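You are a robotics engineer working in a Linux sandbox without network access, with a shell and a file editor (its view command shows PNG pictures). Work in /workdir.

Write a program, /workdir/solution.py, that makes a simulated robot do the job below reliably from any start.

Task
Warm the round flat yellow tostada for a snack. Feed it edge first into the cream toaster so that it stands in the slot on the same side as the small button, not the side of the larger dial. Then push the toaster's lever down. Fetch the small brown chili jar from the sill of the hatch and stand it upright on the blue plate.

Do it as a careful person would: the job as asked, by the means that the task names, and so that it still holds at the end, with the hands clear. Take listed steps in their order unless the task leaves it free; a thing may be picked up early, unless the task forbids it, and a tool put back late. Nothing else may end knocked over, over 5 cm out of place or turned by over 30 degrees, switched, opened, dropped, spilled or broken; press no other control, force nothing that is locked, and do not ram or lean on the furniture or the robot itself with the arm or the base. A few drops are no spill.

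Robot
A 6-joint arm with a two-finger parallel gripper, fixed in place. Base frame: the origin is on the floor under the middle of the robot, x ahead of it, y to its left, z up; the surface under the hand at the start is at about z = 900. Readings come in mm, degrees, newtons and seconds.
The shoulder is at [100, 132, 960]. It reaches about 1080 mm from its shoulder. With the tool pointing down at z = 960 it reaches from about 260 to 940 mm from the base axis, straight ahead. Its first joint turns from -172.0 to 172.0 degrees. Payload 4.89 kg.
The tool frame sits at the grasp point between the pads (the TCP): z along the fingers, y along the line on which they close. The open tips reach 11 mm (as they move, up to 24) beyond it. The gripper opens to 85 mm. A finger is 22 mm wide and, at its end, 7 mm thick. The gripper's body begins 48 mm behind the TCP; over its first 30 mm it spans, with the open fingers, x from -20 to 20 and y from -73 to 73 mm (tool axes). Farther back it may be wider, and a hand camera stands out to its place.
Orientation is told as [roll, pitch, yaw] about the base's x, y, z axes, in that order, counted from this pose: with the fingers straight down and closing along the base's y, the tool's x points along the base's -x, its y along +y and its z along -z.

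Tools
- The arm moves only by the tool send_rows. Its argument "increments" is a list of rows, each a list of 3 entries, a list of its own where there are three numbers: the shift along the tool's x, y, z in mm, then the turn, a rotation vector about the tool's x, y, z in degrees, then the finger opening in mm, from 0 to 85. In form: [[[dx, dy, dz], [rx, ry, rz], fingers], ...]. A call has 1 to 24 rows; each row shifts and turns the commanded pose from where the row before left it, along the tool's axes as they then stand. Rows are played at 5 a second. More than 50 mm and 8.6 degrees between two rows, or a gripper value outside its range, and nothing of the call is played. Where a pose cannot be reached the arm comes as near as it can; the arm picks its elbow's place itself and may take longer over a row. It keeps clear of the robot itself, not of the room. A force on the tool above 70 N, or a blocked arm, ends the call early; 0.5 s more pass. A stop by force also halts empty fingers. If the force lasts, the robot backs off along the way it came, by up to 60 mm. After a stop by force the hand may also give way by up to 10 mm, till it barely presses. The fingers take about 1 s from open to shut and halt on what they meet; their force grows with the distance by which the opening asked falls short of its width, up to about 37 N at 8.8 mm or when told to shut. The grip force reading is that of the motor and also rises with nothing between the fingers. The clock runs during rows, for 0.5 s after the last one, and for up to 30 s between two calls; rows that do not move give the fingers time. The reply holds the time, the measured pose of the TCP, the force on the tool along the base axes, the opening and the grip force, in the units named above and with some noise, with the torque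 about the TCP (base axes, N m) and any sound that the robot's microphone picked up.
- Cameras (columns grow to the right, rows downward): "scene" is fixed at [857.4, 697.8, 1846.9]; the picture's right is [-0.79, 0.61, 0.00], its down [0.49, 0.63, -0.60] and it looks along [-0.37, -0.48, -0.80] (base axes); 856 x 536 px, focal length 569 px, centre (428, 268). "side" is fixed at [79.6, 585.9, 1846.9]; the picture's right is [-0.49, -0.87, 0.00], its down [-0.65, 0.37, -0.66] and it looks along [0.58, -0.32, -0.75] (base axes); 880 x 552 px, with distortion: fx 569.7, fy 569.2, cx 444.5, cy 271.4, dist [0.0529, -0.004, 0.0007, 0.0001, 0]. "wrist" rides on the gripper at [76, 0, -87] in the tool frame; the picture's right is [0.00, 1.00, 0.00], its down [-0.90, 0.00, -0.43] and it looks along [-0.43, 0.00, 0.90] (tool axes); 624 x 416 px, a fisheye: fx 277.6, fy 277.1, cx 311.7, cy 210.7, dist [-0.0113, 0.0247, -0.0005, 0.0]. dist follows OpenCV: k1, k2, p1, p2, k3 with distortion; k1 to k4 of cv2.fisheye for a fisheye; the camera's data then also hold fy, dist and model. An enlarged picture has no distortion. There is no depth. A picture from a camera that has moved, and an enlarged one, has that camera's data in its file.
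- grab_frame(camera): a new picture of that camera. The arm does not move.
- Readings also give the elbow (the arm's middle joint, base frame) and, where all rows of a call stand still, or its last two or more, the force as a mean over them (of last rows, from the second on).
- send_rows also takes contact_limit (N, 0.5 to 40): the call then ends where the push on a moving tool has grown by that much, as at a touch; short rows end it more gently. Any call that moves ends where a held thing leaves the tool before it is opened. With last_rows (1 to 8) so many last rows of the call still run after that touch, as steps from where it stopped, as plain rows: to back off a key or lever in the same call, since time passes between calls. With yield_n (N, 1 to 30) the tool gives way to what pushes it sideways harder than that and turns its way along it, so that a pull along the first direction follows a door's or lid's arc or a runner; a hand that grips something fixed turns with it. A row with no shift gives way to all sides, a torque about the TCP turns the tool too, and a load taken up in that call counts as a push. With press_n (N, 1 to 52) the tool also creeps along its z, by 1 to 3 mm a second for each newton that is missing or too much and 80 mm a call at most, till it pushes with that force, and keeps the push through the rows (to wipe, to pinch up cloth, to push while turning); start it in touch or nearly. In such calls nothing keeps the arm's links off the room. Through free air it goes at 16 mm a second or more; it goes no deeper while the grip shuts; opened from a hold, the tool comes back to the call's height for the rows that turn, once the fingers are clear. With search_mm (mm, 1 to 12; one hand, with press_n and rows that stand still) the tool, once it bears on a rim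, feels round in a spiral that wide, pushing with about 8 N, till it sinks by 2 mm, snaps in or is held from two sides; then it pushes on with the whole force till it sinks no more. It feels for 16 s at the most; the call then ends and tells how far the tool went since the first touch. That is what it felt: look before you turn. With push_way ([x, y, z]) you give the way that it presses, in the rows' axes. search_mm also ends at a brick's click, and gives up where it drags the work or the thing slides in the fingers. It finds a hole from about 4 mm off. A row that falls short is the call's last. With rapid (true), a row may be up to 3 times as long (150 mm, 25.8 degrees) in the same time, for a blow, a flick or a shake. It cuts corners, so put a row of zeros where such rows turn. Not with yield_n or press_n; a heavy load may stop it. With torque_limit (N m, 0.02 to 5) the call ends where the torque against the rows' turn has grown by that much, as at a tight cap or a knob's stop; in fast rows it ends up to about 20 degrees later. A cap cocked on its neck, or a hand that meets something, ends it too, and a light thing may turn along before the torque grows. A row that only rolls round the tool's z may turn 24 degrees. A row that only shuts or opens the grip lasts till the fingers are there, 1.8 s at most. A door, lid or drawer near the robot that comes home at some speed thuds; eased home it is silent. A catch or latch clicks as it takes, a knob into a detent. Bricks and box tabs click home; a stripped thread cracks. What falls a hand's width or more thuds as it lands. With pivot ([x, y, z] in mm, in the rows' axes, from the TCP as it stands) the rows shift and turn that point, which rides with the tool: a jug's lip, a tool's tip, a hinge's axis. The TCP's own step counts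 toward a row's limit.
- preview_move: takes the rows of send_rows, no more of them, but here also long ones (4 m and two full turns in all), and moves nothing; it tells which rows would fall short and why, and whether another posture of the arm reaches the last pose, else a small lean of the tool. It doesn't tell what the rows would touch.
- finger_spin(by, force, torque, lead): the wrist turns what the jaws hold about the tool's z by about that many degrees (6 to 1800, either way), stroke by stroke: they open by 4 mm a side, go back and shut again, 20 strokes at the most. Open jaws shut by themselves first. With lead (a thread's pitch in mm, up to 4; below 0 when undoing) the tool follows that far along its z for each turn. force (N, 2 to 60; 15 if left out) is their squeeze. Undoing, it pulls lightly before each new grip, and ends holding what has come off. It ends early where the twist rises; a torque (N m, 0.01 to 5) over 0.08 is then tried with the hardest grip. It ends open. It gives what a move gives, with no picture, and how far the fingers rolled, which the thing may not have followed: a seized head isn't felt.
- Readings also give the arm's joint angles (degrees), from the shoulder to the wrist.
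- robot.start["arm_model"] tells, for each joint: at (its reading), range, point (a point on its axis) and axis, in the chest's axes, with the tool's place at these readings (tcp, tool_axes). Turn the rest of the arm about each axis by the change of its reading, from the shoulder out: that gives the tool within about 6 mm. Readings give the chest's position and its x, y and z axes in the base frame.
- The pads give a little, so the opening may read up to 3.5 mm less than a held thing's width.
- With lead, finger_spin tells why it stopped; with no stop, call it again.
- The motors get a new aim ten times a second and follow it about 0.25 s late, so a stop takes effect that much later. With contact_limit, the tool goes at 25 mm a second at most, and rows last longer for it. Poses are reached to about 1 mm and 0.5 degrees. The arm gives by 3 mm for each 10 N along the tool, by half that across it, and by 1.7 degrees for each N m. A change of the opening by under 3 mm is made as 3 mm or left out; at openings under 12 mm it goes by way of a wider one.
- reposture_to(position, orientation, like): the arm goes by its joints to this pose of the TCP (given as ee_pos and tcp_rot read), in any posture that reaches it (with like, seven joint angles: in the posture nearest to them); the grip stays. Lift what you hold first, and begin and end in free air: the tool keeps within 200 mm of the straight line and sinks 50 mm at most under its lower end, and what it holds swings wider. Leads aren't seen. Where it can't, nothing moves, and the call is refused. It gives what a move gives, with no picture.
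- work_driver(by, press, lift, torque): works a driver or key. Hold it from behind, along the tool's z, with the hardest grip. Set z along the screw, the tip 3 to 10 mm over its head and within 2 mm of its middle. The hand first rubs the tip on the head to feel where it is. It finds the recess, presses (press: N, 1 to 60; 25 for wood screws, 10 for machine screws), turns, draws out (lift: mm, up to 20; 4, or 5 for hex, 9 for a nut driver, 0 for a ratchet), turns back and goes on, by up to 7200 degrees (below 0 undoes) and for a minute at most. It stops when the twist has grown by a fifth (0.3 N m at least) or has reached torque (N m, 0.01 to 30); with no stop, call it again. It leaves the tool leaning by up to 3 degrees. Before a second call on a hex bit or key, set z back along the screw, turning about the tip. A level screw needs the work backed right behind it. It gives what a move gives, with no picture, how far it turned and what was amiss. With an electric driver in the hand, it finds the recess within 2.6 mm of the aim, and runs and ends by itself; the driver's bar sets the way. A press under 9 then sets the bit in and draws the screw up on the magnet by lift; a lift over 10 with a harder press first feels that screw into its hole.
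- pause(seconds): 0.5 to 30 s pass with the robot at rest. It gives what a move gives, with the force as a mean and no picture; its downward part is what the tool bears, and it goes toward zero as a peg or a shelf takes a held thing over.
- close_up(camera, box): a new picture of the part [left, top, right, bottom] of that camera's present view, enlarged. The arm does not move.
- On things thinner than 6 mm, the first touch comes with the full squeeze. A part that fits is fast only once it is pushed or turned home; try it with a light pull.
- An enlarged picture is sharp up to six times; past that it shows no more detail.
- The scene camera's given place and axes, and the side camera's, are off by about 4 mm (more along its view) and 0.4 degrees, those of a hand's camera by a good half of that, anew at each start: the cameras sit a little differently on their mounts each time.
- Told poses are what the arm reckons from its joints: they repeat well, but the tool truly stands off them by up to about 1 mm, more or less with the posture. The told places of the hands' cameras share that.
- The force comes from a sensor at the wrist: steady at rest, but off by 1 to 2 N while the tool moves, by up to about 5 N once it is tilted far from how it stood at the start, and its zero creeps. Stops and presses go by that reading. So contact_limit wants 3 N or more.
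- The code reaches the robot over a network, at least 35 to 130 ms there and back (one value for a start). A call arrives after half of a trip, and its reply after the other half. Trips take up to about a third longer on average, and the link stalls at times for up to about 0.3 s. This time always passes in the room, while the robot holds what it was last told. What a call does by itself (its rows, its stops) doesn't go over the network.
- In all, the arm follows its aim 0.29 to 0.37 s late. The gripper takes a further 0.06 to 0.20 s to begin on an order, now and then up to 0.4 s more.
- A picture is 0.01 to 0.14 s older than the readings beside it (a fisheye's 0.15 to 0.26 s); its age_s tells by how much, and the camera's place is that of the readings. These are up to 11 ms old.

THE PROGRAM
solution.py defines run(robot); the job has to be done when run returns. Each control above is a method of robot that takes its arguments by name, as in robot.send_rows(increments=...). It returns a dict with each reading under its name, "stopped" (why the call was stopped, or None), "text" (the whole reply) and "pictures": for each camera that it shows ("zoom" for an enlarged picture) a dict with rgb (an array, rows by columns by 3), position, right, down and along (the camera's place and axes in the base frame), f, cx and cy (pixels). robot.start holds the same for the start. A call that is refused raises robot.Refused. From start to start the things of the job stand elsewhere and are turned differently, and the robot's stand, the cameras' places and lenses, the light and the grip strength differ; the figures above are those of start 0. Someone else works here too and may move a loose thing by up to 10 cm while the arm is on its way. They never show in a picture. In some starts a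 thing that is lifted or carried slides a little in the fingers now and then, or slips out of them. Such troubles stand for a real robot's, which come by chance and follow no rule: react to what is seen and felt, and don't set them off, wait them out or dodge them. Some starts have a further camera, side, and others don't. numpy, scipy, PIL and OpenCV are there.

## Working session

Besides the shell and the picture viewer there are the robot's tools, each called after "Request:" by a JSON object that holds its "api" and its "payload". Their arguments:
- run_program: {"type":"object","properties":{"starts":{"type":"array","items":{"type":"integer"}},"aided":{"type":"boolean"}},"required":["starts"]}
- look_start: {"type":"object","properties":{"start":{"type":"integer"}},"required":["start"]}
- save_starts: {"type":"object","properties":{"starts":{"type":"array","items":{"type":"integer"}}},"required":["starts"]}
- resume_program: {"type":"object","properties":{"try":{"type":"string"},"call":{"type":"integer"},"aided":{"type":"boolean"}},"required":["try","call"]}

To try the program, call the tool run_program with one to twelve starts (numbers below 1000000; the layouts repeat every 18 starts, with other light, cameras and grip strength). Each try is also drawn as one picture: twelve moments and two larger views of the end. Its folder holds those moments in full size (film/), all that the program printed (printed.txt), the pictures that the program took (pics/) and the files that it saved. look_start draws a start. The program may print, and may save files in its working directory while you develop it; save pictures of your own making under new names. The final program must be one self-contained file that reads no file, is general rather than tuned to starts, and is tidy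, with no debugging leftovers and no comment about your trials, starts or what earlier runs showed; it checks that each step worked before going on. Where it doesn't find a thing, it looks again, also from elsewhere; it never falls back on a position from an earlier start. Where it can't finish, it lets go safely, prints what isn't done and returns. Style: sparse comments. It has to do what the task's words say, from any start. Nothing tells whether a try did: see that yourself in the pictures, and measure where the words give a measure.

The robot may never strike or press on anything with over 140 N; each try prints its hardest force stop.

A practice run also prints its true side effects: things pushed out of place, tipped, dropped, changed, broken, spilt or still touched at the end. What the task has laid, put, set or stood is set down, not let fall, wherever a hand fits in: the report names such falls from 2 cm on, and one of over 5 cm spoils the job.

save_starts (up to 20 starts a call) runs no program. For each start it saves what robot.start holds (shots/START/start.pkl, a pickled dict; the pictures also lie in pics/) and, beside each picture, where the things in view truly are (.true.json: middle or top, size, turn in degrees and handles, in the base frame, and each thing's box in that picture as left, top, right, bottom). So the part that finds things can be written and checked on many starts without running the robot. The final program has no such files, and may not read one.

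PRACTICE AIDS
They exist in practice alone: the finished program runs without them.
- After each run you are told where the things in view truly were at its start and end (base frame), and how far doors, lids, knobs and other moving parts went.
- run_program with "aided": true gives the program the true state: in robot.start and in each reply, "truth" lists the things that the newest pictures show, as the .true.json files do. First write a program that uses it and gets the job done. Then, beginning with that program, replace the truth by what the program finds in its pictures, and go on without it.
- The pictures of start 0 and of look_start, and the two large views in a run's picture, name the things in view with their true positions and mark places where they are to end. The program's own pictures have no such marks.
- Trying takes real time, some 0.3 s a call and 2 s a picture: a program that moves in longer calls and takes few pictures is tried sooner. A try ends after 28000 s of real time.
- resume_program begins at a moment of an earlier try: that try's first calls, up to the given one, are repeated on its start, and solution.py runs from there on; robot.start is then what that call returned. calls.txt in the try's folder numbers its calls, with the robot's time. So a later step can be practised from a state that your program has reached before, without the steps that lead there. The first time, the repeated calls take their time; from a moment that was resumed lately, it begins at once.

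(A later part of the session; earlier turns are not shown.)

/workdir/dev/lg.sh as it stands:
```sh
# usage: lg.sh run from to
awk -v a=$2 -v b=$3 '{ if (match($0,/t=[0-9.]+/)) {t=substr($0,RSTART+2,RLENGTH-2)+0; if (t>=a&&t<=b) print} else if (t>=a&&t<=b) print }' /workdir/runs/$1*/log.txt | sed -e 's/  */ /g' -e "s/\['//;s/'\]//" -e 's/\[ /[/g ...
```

```bash
cd /workdir && wc -l dev/*.py solution.py && bash dev/lg.sh 016_start50 120 200 2
```

```text
     8 dev/aim.py
    49 dev/calib.py
   150 dev/core.py
     2 dev/data.py
    69 dev/dbg.py
    66 dev/depth.py
     9 dev/ed.py
   145 dev/geom.py
    16 dev/handpic.py
    29 dev/head.py
   581 dev/job.py
    18 dev/mont.py
    64 dev/motion.py
    67 dev/motion0.py
    49 dev/plan0.py
    18 dev/plan1.py
   167 dev/reach.py
    23 dev/rect.py
    10 dev/rep.py
    18 dev/resume.py
   263 dev/see.py
    68 dev/stereo.py
     9 dev/summ.py
    18 dev/summ2.py
    11 dev/synth.py
    11 dev/t2.py
    20 dev/t3.py
    41 dev/t4.py
    11 dev/t5.py
    10 dev/t_kin.py
    15 dev/truesdf.py
     6 dev/truths.py
    22 dev/x1.py
    81 dev/x2.py
    29 dev/x3.py
    35 dev/x4.py
    17 dev/x5.py
    45 dev/x6.py
    14 dev/xh.py
  1441 solution.py
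  3725 total
 push_lever t=130.6 p=[749.3 -144 1129.5] F=[1.4 -0.6 -0.8] gap=0.0/26 [487 599 1107]/0 
 push_lever t=131.9 p=[757.8 -135.3 1101.4] F=[0.7 -1.3 -0.1] gap=0.0/26 [487 599 1107]/0 
 push_lever t=137.0 p=[757.7 -134.9 1012.3] F=[-1.2 -0.3 13 ] gap=0.0/27 [487 599 1107]/0 
 push_lever t=138.4 p=[749.9 -144.2 1030.4] F=[1.5 -0.9 -0.7] gap=0.0/26 [487 599 1107]/0 
 push_lever t=140.1 p=[707.7 -185.6 1119.5] F=[1.1 -1.5 -0.9] gap=0.0/27 [487 599 1107]/0 
 push_lever t=141.4 p=[696 -197.8 1145.5] F=[1.4 -0.6 -0.5] gap=0.0/27 [487 599 1107]/0 
 push_lever t=142.3 p=[696.1 -197.8 1145.6] F=[1.4 -0.7 -0.5] gap=0.0/27 [487 599 1107]/0 
!push_lever@142 the lever did not stay down
 [] t=143.6 p=[696.1 -197.8 1145.6] F=[1.2 -0.7 -0.6] gap=0.0/26 [487 599 1107]/0 
 [] t=145.7 p=[653.1 -166.8 1272.2] F=[1 -0.7 -0.3] gap=0.0/26 [487 599 1107]/0 
 [] t=147.8 p=[585.3 -116.1 1393.6] F=[0.5 -0.1 0.6] gap=0.0/26 [487 599 1107]/0 
 push_lever t=150.4 p=[750.7 -142.5 1130 ] F=[1.6 -0.9 -0.6] gap=0.0/26 [487 599 1107]/0 
 push_lever t=151.7 p=[758.1 -135.9 1101 ] F=[1 -1.1 -0.2] gap=0.0/26 [487 599 1107]/0 
 push_lever t=156.8 p=[757.8 -135.9 1012.1] F=[0.3 -0.2 10.4] gap=0.0/27 [487 599 1107]/0 
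 push_lever t=158.3 p=[750.4 -143.9 1031.1] F=[1.4 -0.9 -0.8] gap=0.0/26 [487 599 1107]/0 
 push_lever t=159.9 p=[708.4 -185.1 1119.7] F=[1.8 -0.4 -1.3] gap=0.0/26 [487 599 1107]/0 
 push_lever t=161.2 p=[694.6 -198.2 1145.5] F=[1.1 -0.5 0.3] gap=0.0/26 [487 599 1107]/0 
 push_lever t=162.1 p=[694.8 -198.1 1145.4] F=[1.3 -0.6 0.4] gap=0.0/26 [487 599 1107]/0 
push_lever@162 
 [] t=167.4 p=[395.7 499.5 1402.4] F=[0.5 -0.7 -0.1] gap=68.4/0 [487 599 1107]/0 
 [] t=168.3 p=[396 499.3 1402.4] F=[0.3 -0.9 -0.2] gap=68.4/0 [487 599 1107]/0 
make_room@168 room 19
 pick_jar t=174.1 p=[444.8 560.6 1282.6] F=[1.7 -1.3 -1.1] gap=68.4/0 [487 599 1107]/0 
 pick_jar t=176.0 p=[475 586.4 1180.4] F=[1.8 -1.6 -0.7] gap=68.4/0 [487 599 1107]/0 
 pick_jar t=176.8 p=[475 586.4 1180.5] F=[1.9 -1.5 -0.7] gap=68.4/0 [487 599 1107]/0 
 pick_jar t=180.2 p=[483.1 594.3 1131.8] F=[0.8 -1 -0.7] gap=68.4/0 [487 599 1107]/0 
 pick_jar t=182.3 p=[483.1 594.3 1132.2] F=[1.7 -1.6 -0.7] gap=44.7/36 [487 600 1108]/0 
 pick_jar t=185.1 p=[482.7 594 1201 ] F=[1.1 -0.8 -1.8] gap=44.7/37 [486 599 1171]/1 
 pick_jar t=187.2 p=[446.3 561.9 1314 ] F=[1.6 -1 -2.5] gap=44.7/36 [453 570 1279]/8 
pick_jar@187 44.7
 place_jar t=190.2 p=[532.8 267.4 1217.6] F=[0.3 -0.9 0.5] gap=0.0/15 stopped in row 11: the held thing left the tool; t[540 456 23]/89 
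!place_jar@190 stopped in row 11: the held thing left the tool; the commanded pose is now the measured one
 [] t=191.5 p=[532.7 267.5 1217.5] F=[0.5 -1.1 0.9] gap=0.0/30 [366 675 23]/89 
 [] t=193.8 p=[454.2 241.1 1345.2] F=[0.6 -0.8 -0.9] gap=0.0/30 [291 749 23]/89 
 [] t=197.4 p=[447.1 367.8 1386.7] F=[1 -0.6 -0.1] gap=68.1/0 [291 749 23]/89 
```

```bash
cd /workdir && cat dev/job.py
```

```text
class Toaster:
    def __init__(self, centre, axis):
        self.centre, self.axis, self.side = centre, axis, np.cross(UP, axis)
        self.lever = self.at(-LEVER_OUT, 0, -LEVER_DROP)
        self.slot_side = None

    def at(self, along, across, up):
        return self.centre + along * self.axis + across * self.side + up * UP


class Job:
    def __init__(self, robot):
        self.robot = robot
        self.arm = Arm(robot)
        self.kin = self.arm.kin
        self.mount = np.zeros(6)
        self.solids = {}
        self.load, self.taken_at = NO_LOAD, None
        self.views = []
        self.toaster = self.edge = self.tostada = self.plate = None
        self.jar = self.around = self.jar_grasp = None
        self.in_hand = None
        self.set_aside = []

    # Moving

    def distance(self, points):
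        return np.min([solid(points) for solid in self.solids.values()] + [points[..., 2] - COUNTER + 200], axis=0)

    def room(self, postures):
        tool = np.vstack([hand_balls(round(self.arm.gap)), self.load])
        return spare(self.distance, np.vstack([arm_balls(self.kin, q, tool) for q in postures]))

    def posture(self, p, R):
        q = self.kin.inverse(p, R)
        if q is None:
            raise Failed("a pose is out of reach")
        return q

    def in_reach(self, p, R):
        q = self.kin.inverse(p, R)
        return q is not None and q[2] > 10

    def must(self, done):
        if not done:
            raise Failed(self.arm.reply["stopped"])

    def go(self, goal, pace=42.0):
        """Moves by the joints, by way of raised postures where the direct way lacks room."""
        start = self.arm.q
        enough = min(30, self.room([start]), self.room([goal])) - 3
        best = (-np.inf, None)
        for first, last in ((0, 0), (8, 0), (0, 8), (8, 8), (16, 16), (28, 28)):
            legs = list(itertools.pairwise([start, raised(start, first), raised(goal, last), goal]))
            legs = [(a, b) for a, b in legs if np.any(a != b)]
            room = min([self.room(np.linspace(a, b, 20)) for a, b in legs], default=enough)
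            best = max(best, (room, legs), key=lambda b: b[0])
            if room >= enough:
                break
        for _, q in best[1]:
            self.must(self.arm.swing(q, pace))

    def line(self, p, R=None, pace=42.0):
        self.must(self.arm.line(p, R, pace))

    def touch_down(self, depth, R=None, limit=3):
        """Lowers the tool until it meets something; False if it met nothing."""
        met = not self.arm.line(self.arm.p - depth * UP, R, pace=3, contact_limit=limit)
        if met and "force" not in self.arm.reply["stopped"]:
            self.must(False)
        return met

    def holds(self):
        return len(self.load) > 0 and self.arm.gap > 2.5 and self.arm.reply["gripper_force"] > 5

    def grip(self, widths, load):
        self.arm.fingers(0)
        if not widths[0] < self.arm.gap < widths[1]:
            self.arm.fingers(min(widths[1] + 20, 85))
            raise Failed("the fingers did not close on it")
        self.load, self.taken_at = load, self.arm.q

    def release(self, opening):
        self.arm.fingers(opening)
        self.load = NO_LOAD

    def above(self, q, height):
        return raised(q, np.degrees(height / np.linalg.norm((self.kin.forward(q)[0] - self.kin.base)[:2])))

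    def withdraw(self):
        """Takes the hand up and clear."""
        arm = self.arm
        arm.rest(3)
        if not self.holds():
            self.load = NO_LOAD
            if arm.R[2, 2] > -0.2:
                arm.line(arm.p - 60 * arm.R[:, 2], pace=20)
        for _ in range(6):
            if arm.p[2] < COUNTER + 380 and arm.q[1] > -30:
                arm.swing(self.above(arm.q, 140), pace=30)

    def let_go(self):
        """Returns whatever is still held to where it was taken, or else sets it down below."""
        arm = self.arm
        if self.holds():
            with contextlib.suppress(Failed):
                self.go(self.above(self.taken_at, 110), pace=30)
                self.must(arm.swing(self.above(self.taken_at, 20), pace=15))
            arm.line(at_height(arm.p, COUNTER), pace=4, contact_limit=4)
            self.release(min(arm.gap + 22, 85))
            self.withdraw()

    def attempt(self, step, tries=4):
        """Runs a step until it works, looking afresh each time. Returns the last trouble, or None."""
        for _ in range(tries):
            try:
                return step()
            except (Failed, self.robot.Refused) as error:
                trouble = str(error)
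            self.views, self.jar_grasp = [], None
            self.withdraw()
        self.let_go()
        return trouble

    # Looking

    def look(self):
        self.arm.rest(1)
        return View(self.robot.grab_frame(camera="wrist")["pictures"]["wrist"]).remount(self.mount)

    def look_from(self, eye, target, down_hint):
        for twist in (0, -30, 30, -60, 60):
            q = self.kin.inverse(*aim(eye, target, turn(UP, twist) @ down_hint))
            if q is not None:
                self.go(q)
                return self.look()
        raise Failed("a viewpoint is out of reach")

    def look_out(self, bearing, eye_reach, target_reach, twist):
        outward = turn(UP, bearing) @ AHEAD
        return self.look_from(at_height(self.kin.base + eye_reach * outward, COUNTER + 600),
                              at_height(self.kin.base + target_reach * outward, COUNTER), turn(UP, twist) @ outward)

    def fixed_views(self):
        names = [name for name in self.robot.start["pictures"] if name != "wrist"]
        return [View(self.robot.grab_frame(camera=name)["pictures"][name]) for name in names]

    def look_round(self):
        views = [View(self.robot.start["pictures"]["wrist"])]
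        views += [self.look_out(*station) for station in
                  ((-12, 420, 640, 90), (0, 320, 680, 0), (14, 480, 560, -90), (-4, 640, 600, -150),
                   (30, 620, 850, -150), (52, 620, 850, -150))]
        self.mount = fit_mount(views)
        self.views = [view.remount(self.mount) for view in views]

    def search(self, find, name):
        """Applies find to the pictures at hand, then to new ones from around the robot."""
        for bearing in (None, 0, 25, -25, 50, -50, 75):
            if bearing is not None:
                self.views = self.views[-6:] + [self.look_out(bearing - 8, 380, 680, 0), self.look_out(bearing + 8, 600, 780, -150)]
            found = find(self.views) if self.views else None
            if found is not None:
                return found
        raise Failed(f"{name} is not seen")

    def search_disc(self, radius, height, tint, name):
        def agreed(views):
            middle = at_height(self.kin.base + 550 * AHEAD, COUNTER + height)
            found = [disc for view in views if (disc := find_disc(view, middle, 600, radius, tint)) is not None]
            groups = [[other for other in found if np.linalg.norm(other - disc) < 15] for disc in found[::-1]]
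            return next((np.mean(group, axis=0) for group in groups if len(group) > 1), None)
        return self.search(agreed, name)

    def search_tostada(self):
        self.tostada = self.search_disc(TOSTADA_RADIUS, TOSTADA_THICKNESS, yellowness, "the tostada")

    def search_plate(self):
        self.plate = self.search_disc(PLATE_RADIUS, PLATE_HEIGHT, blueness, "the blue plate")

    # The toaster

    def look_at_slots(self, toaster):
        return self.look_from(toaster.at(-190, 0, 220), toaster.centre, toaster.axis)

    def look_at_controls(self, toaster):
        return self.look_from(toaster.at(-350, 0, 110), toaster.at(-120, 0, -110), toaster.axis)

    def study_toaster(self):
        def spot(views):
            middle = at_height(self.kin.base + 600 * AHEAD, COUNTER + TOASTER_HEIGHT)
            score, centre, axis = max((spot_toaster(view, middle, 600) for view in views), key=lambda s: s[0])
            return Toaster(centre, axis * np.sign(axis @ (centre - self.kin.base))) if score > 1.5 else None

        toaster = self.search(spot, "the toaster")
        score, centre, axis = fit_cover(self.look_at_slots(toaster), toaster.centre, toaster.axis)
        if score < 0.4:
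            raise Failed("the toaster's slots are not seen")
        toaster = Toaster(centre, axis)
        self.solids["toaster"] = box(toaster.at(-10, 0, -95), axis, (150, 85, 95))
        view = self.look_at_controls(toaster)
        left, right = (mark_radius(view, toaster, sign) for sign in (1, -1))
        if min(left, right) < 3 or max(left, right) < 1.3 * min(left, right):
            raise Failed("the button and the dial cannot be told apart")
        toaster.slot_side = 1 if left < right else -1
        self.toaster = toaster

    def push_lever(self):
        arm, toaster = self.arm, self.toaster
        R = frame(leaning(toaster.axis, 25), -toaster.axis)
        touch = toaster.lever - toaster.axis - fingertip(0) * R[:, 2] + 5 * UP
        arm.opening = 0.0
        self.go(self.posture(touch + 40 * UP - 10 * toaster.axis, R))
        self.line(touch + 12 * UP, R)
        arm.settle(touch + 12 * UP, R)
        bottom = touch - LEVER_TRAVEL * UP
        for _ in range(3):
            arm.line(bottom - 8 * UP, R, pace=5, contact_limit=15)
            if arm.p[2] < bottom[2] + 1.5:
                break
        self.line(at_height(bottom, arm.p[2] + 25) - 12 * toaster.axis, R, pace=15)
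        self.line(touch - 70 * toaster.axis + 30 * UP, R)
        if not lever_is_down(self.look_at_controls(toaster), toaster):
            raise Failed("the lever did not stay down")

    # The tostada

    def study_edge(self):
        inward = self.toaster.axis
        for back in (240, 330, 420):
            eye = at_height(self.tostada - back * inward, COUNTER + 330)
            view = self.look_from(eye, at_height(eye + 200 * inward, COUNTER), inward)
            self.edge = find_edge(view, at_height(self.tostada - back / 2 * inward, COUNTER), inward, back / 2)
            if self.edge is not None:
                point, inward = self.edge
                self.solids["counter"] = box(at_height(point + 1000 * inward, 0), inward, (1000, 2000, COUNTER + PLATE_HEIGHT))
                return
        raise Failed("the counter's edge is not seen")

    def side_grasp(self, centre):
        """A level tool orientation that reaches a tostada at the edge, well away from the wrist's dead point."""
        for skew, flip in itertools.product((12, 0, 20, -12, 28), (1, -1)):
            z = turn(UP, skew) @ self.edge[1]
            R = frame(z, flip * np.cross(UP, z))
            postures = [self.kin.inverse(centre + offset, R) for offset in (-45 * z, -130 * z, 110 * UP - 130 * z, 110 * UP + 40 * z)]
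            if all(q is not None and abs(q[4] - 90) < 70 for q in postures):
                return R
        return None

    def overhang_spot(self):
        point, inward = self.edge
        nearest = self.tostada + ((point - self.tostada) @ inward + 14) * inward
        for shift in sorted(range(-240, 241, 20), key=abs):
            spot = nearest + shift * np.cross(UP, inward)
            from_plate = np.linalg.norm((np.linspace(self.tostada, spot) - self.plate)[:, :2], axis=1)
            clear = from_plate.min() > min(from_plate[0] - 3, PLATE_RADIUS + TOSTADA_RADIUS + 5)
            if clear and np.linalg.norm((spot - self.kin.base)[:2]) > 340 and self.side_grasp(spot) is not None:
                return spot
        raise Failed("no part of the counter's edge is in reach")

    def slide_to_edge(self):
        """Draws the tostada along with the fingertips until it juts out over the edge."""
        arm, inward = self.arm, self.edge[1]
        R = frame(leaning(inward, 22), -inward)
        tcp_from_tip = 4 * UP - fingertip(0) * R[:, 2]
        arm.opening = 0.0
        spot = self.overhang_spot()
        self.go(self.posture(self.tostada + 18 * inward + tcp_from_tip + 120 * UP, R))
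        for _ in range(16):
            seen = find_disc(self.look(), self.tostada, 130, TOSTADA_RADIUS, yellowness)
            if seen is None:
                self.line(arm.p + 150 * UP - 40 * inward, R)
                seen = find_disc(self.look(), self.tostada, 200, TOSTADA_RADIUS, yellowness)
            if seen is None:
                raise Failed("the tostada is no longer seen")
            if np.linalg.norm(seen - self.tostada) > 40:
                self.tostada = seen
                spot = self.overhang_spot()
            self.tostada = seen
            way = spot - seen
            if abs(way @ inward) < 3.5 and np.linalg.norm(way) < 25:
                return
            hover = seen + 18 * inward + tcp_from_tip + 45 * UP
            if np.linalg.norm(hover - arm.p) > 30:
                self.line(hover, R)
                continue
            self.line(hover - 35 * UP, R, pace=20)
            if not self.touch_down(22, R):
                raise Failed("the tostada is not felt")
            self.must(arm.line(arm.p + way * min(1, 90 / np.linalg.norm(way)), R, pace=4.5,
                               press_n=5, push_way=(R.T @ -UP).tolist()))
            self.tostada = at_height(arm.p - tcp_from_tip - 18 * inward, seen[2])
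            self.line(arm.p + 45 * UP, R, pace=25)
        raise Failed("the tostada does not follow the fingers")

    def pick_tostada(self):
        arm, (point, inward) = self.arm, self.edge
        centre = self.tostada - 2 * UP
        R = self.side_grasp(centre)
        if R is None:
            raise Failed("the tostada cannot be reached from the side")
        z = R[:, 2]
        short = ((centre - point) @ inward + 7 + 11 * abs(R[:, 0] @ inward)) / (z @ inward)
        pinch = centre - (short + fingertip(0)) * z
        self.line(arm.p + 60 * UP - 60 * inward)
        arm.opening = 26.0
        self.go(self.posture(centre - 130 * z + 110 * UP, R))
        self.line(pinch - 55 * z, R)
        arm.settle(pinch - 55 * z, R)
        self.must(arm.line(pinch, R, pace=5, contact_limit=5))
        arm.settle(pinch, R)
        self.grip((2.5, 9), rod((0, 0, 45), (0, 0, 55), TOSTADA_RADIUS))
        self.line(pinch + 18 * UP, R, pace=8)
        self.line(pinch + 110 * UP + 85 * z, R, pace=25)
        self.in_hand = np.array([0, 0, short + fingertip(0)])

    def feed_tostada(self):
        arm, toaster, held = self.arm, self.toaster, self.in_hand
        slot = toaster.at(-2, toaster.slot_side * SLOT_OFFSET, 0)
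        over = slot + (TOSTADA_RADIUS + 30) * UP
        ways = [frame(leaning(toaster.axis, 22), flip * toaster.axis) for flip in (1, -1)]
        ways = [(q, R) for R in ways if (q := self.kin.inverse(over - 290 * toaster.axis - R @ held, R)) is not None]
        if not ways:
            raise Failed("the slot is out of reach")
        q, R = min(ways, key=lambda way: abs(way[0] - arm.q).max())
        self.go(q, pace=35)
        self.line(over - R @ held, R, pace=35)
        arm.settle(over - R @ held, R)
        slid = slid_across(self.look(), arm.p + R @ held, R)
        if abs(slid) > 4:
            held = held + [slid, 0, 0]
            self.line(over - R @ held, R, pace=10)
        seated = slot + (TOSTADA_RADIUS - SLOT_DEPTH + 1) * UP - R @ held
        self.touch_down(arm.p[2] - seated[2], R, limit=4)
        if not self.holds() or arm.p[2] > seated[2] + 35:
            self.line(over - R @ held, R, pace=15)
            self.toaster = None
            raise Failed("the tostada does not go into the slot")
        self.release(20)
        self.line(arm.p - 75 * R[:, 2], R, pace=15)

    def load_toaster(self):
        if self.toaster is None:
            self.study_toaster()
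        if not self.holds():
            if self.in_hand is not None and in_slot(self.look_at_slots(self.toaster), self.toaster):
                return
            self.search_tostada()
            self.search_plate()
            if self.edge is None:
                self.study_edge()
            self.slide_to_edge()
            self.pick_tostada()
        self.feed_tostada()
        self.arm.opening = 85.0
        if not in_slot(self.look_at_slots(self.toaster), self.toaster):
            raise Failed("the tostada is not seen in its slot")

    # The jar

    def look_down_on(self, point, out=0, across=0):
        outward = unit(at_height(point - self.kin.base, 0))
        reach = np.clip((point - self.kin.base) @ outward - 130, 420, 730) + out
        eye = at_height(self.kin.base + reach * outward + across * np.cross(UP, outward), point[2] + 380)
        self.arm.opening = JAR_OPENING
        return self.look_from(eye, eye + 0.2 * outward - UP, turn(UP, -32) @ -outward)

    def survey(self):
        """Finds the jar and maps what stands around it."""
        lowest = COUNTER + (10 if "sill" in self.solids else 120)

        def plausible(point):
            return lowest < point[2] < COUNTER + 450 and np.linalg.norm((point - self.kin.base)[:2]) < 1100

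        near = self.jar.cap if self.jar else self.search(lambda views: find_cap(views + self.fixed_views(), plausible), "the jar")
        self.jar = self.around = None
        views = [self.look_down_on(near, *offset) for offset in ((-70, -50), (0, -80), (0, 0), (0, 80), (-70, 50))]
        cap = find_cap(views, lambda point: np.linalg.norm(point - near) < 200)
        if cap is None:
            raise Failed("the jar is not seen from above")
        cloud = point_cloud(views, hand_mask(views[0], JAR_OPENING))
        self.jar = pose_jar(views, cloud, cap)
        self.around = Surroundings(cloud, self.jar)
        self.solids["sill" if cap[2] > COUNTER + 120 else "things on the counter"] = self.around.distance

    def locate_jar(self):
        """One look from above will do while the jar is still standing within the map."""
        seen = self.around and self.jar.upright and jar_near(self.look_down_on(self.jar.cap), self.jar, 140)
        if seen:
            self.jar = seen
        else:
            self.survey()

    def shifted(self):
        return sum((shift for _, shift in self.set_aside), np.zeros(3))

    def make_room(self):
        """Plans the jar's grasp; a bottle that stands in its way is set aside first."""
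        jar, around = self.jar, self.around
        poses = upright_pinches(self.kin, jar.top, 34, 70) if jar.upright else lying_pinches(jar)
        pinches = Pinches(self.kin, poses, JAR_OPENING, around.level + (25 if jar.upright else 3))
        rest = spare(around.to_rest, pinches.balls)

        def best_after(shift):
            return pinches.best(np.minimum(rest, spare(around.to_bottle, pinches.balls - [*shift, 0])))

        q, room = best_after(np.zeros(3))
        while room < 8 and around.bottle is not None and len(self.set_aside) < 4:
            options = []
            for shift in around.bottle_shifts(jar):
                gained = best_after(shift)[1]
                far = np.linalg.norm(self.shifted() + shift) > SMALL_SHIFT
                if gained > room + 4:
                    options.append((min(gained, 14) + gained / 50 - 5 * far - np.linalg.norm(shift) / 50, shift))
            if not self.move_bottle([shift for _, shift in sorted(options, key=lambda option: -option[0])]):
                break
            q, room = best_after(np.zeros(3))
        if room < -6:
            self.around = None
            raise Failed("there is no room for the hand at the jar")
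        self.jar_grasp = q

    def move_bottle(self, shifts):
        """Moves the bottle by the first of these shifts that the arm can make. False if there is none."""
        around, top = self.around, self.around.bottle
        pinches = Pinches(self.kin, upright_pinches(self.kin, top, 22, 35), BOTTLE_OPENING, top[2] - 38)
        here = spare(around.to_rest, pinches.balls)
        poses = [self.kin.forward(q)[:2] for q in pinches.postures]
        for shift in shifts:
            room = np.minimum(here, spare(around.to_rest, pinches.balls + [*shift, 0]))
            for k in np.argsort(pinches.handicaps - np.minimum(room, 22)):
                p, R = poses[k]
                if room[k] > 5 and all(self.in_reach(p + 6 * UP + way, R) for way in (0, shift)):
                    self.carry_low(pinches.postures[k], shift)
                    self.set_aside.append((self.posture(p + shift, R), shift))
                    around.bottle = top + shift
                    return True
        return False

    def carry_low(self, q, shift):
        """Takes the bottle at posture q and shifts it, just clear of the sill all the way."""
        arm = self.arm
        p, R, _ = self.kin.forward(q)
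        arm.opening = BOTTLE_OPENING
        self.go(self.above(q, 110))
        self.must(arm.swing(self.above(q, 38), pace=25))
        self.must(arm.swing(q, pace=5, contact_limit=5))
        self.grip((15, 45), rod((0, 0, 0), (0, 0, 1), 5))
        try:
            self.line(p + 5 * UP, R, pace=5)
            self.line(p + shift + 5 * UP, R, pace=10)
            if not (self.touch_down(14, R) and self.holds()):
                raise Failed("the bottle is not felt on the sill")
        except Failed:
            arm.line(arm.p - 10 * UP, R, pace=3, contact_limit=3)
            raise
        finally:
            self.release(BOTTLE_OPENING)
        self.must(arm.swing(self.above(arm.q, 110), pace=25))

    def prepare_jar(self):
        self.locate_jar()
        self.make_room()

    def reach_over_jar(self):
        """Brings the open fingers just over the jar, following it if it is no longer where it was."""
        arm = self.arm
        for _ in range(3):
            if self.jar_grasp is None:
                self.prepare_jar()
            q, self.jar_grasp = self.jar_grasp, None
            arm.opening = JAR_OPENING
            self.go(self.above(q, 160))
            self.must(arm.swing(self.above(q, 50), pace=30))
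            seen = jar_near(self.look(), self.jar, 14)
            if seen:
                p, R, _ = self.kin.forward(q)
                shift = (seen.cap - self.jar.cap) / 2
                self.jar = Jar(self.jar.cap + shift, seen.axis)
                return self.posture(p + shift, R) if self.in_reach(p + shift, R) else q
            self.must(arm.swing(self.above(q, 160), pace=35))
        raise Failed("the jar is not between the fingers")

    def pick_jar(self):
        arm = self.arm
        q = self.reach_over_jar()
        if not arm.swing(q, pace=5, contact_limit=5):
            if arm.p[2] > self.kin.forward(q)[0][2] + 6:
                self.around = None
                raise Failed("the hand meets something beside the jar")
            self.must(arm.swing(self.above(arm.q, 5), pace=5))
        jar, p, R = self.jar, arm.p, arm.R
        self.grip((40, 50), rod(R.T @ (jar.cap - p), R.T @ (jar.foot + 5 * jar.axis - p), JAR_RADIUS + 3))
        self.in_hand = jar, p, R
        if self.in_reach(p + 70 * UP, R):
            self.line(p + 70 * UP, R, pace=8)
        else:
            self.must(arm.swing(self.above(q, 70), pace=8))
        self.must(arm.swing(self.above(arm.q, 120), pace=30))

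    def over_plate(self):
        """Plans the set-down: upright, or lying for a new grasp if the hand cannot stand it up."""
        jar, p, held = self.in_hand
        stood = Rotation.align_vectors([UP], [jar.axis])[0].as_matrix() @ held
        for R, underside in ((stood, held.T @ (jar.foot - p)), (held, held.T @ (jar.rests_on - p))):
            options = []
            for yaw in range(0, 360, 10):
                turned = turn(UP, yaw) @ R
                down = at_height(self.plate, COUNTER + PLATE_FLOOR) - turned @ underside
                postures = [self.kin.inverse(down + offset, turned) for offset in (0, 40 * UP, 60 * UP - 170 * turned[:, 2])]
                if all(q is not None and abs(q[4] - 90) < 55 and q[2] < 140 for q in postures):
                    balls = arm_balls(self.kin, postures[0], hand_balls(JAR_OPENING))
                    beyond = balls[np.linalg.norm((balls[:, :3] - self.plate)[:, :2], axis=1) > 60]
                    if spare(self.distance, beyond) > 0:
                        options.append((abs(postures[2] - self.arm.q).max() - 5 * min(spare(self.distance, beyond), 20),
                                        postures[2], turned))
            if options:
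                return *min(options, key=lambda option: option[0])[1:], underside
        raise Failed("the plate is out of reach")

    def plate_seen(self):
        plate = find_disc(self.look(), self.plate, 150, PLATE_RADIUS, blueness, least=0.25)
        moved = plate is None or np.linalg.norm(plate - self.plate) > 15
        self.plate = plate
        return plate is not None and not moved

    def place_jar(self):
        arm = self.arm
        for _ in range(4):
            if self.plate is None:
                self.search_plate()
            q, R, underside = self.over_plate()
            self.go(q, pace=35)
            if self.plate_seen():
                self.line(at_height(self.plate, COUNTER + PLATE_FLOOR + 45) - R @ underside, R, pace=30)
                if self.plate_seen():
                    break
                self.line(arm.p + 100 * UP, R, pace=30)
            self.views = []
        else:
            raise Failed("the plate is not under the jar")
        if not self.touch_down(58, R):
            raise Failed("the plate is not felt")
        self.release(JAR_OPENING)
        self.jar, self.around = Jar(at_height(self.plate, COUNTER + PLATE_FLOOR + JAR_HEIGHT - CAP_HEIGHT / 2)), None
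        self.line(arm.p + 50 * UP - 30 * R[:, 2], R, pace=20)
        self.go(q)

    def serve_jar(self):
        if not self.holds():
            if self.jar_grasp is None:
                self.locate_jar()
                if self.plate is not None and self.jar.upright and np.linalg.norm(self.jar.foot - self.plate) < 45:
                    return
                self.make_room()
            self.pick_jar()
        self.place_jar()
        if not jar_near(self.look(), self.jar, 30):
            raise Failed("the jar is not seen standing on the plate")

    def tidy_up(self):
        while np.linalg.norm(self.shifted()) > SMALL_SHIFT:
            q, shift = self.set_aside[-1]
            self.carry_low(q, -shift)
            self.set_aside.pop()


def run(robot):
    job = Job(robot)
    job.attempt(job.look_round)
    troubles = {"the tostada is not in the toaster": job.attempt(job.load_toaster)}
    # The slow part of fetching the jar comes first, so that the job ends while the toaster still runs.
    job.attempt(job.prepare_jar, tries=2)
    troubles["the lever is not down"] = "the toaster is not loaded" if any(troubles.values()) else job.attempt(job.push_lever)
    troubles["the jar is not on the plate"] = job.attempt(job.serve_jar, tries=7)
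    troubles["the bottle is not back in its place"] = job.attempt(job.tidy_up, tries=2)
    job.withdraw()
    for what, why in troubles.items():
        if why:
            print(f"Not done: {what} ({why}).")
```

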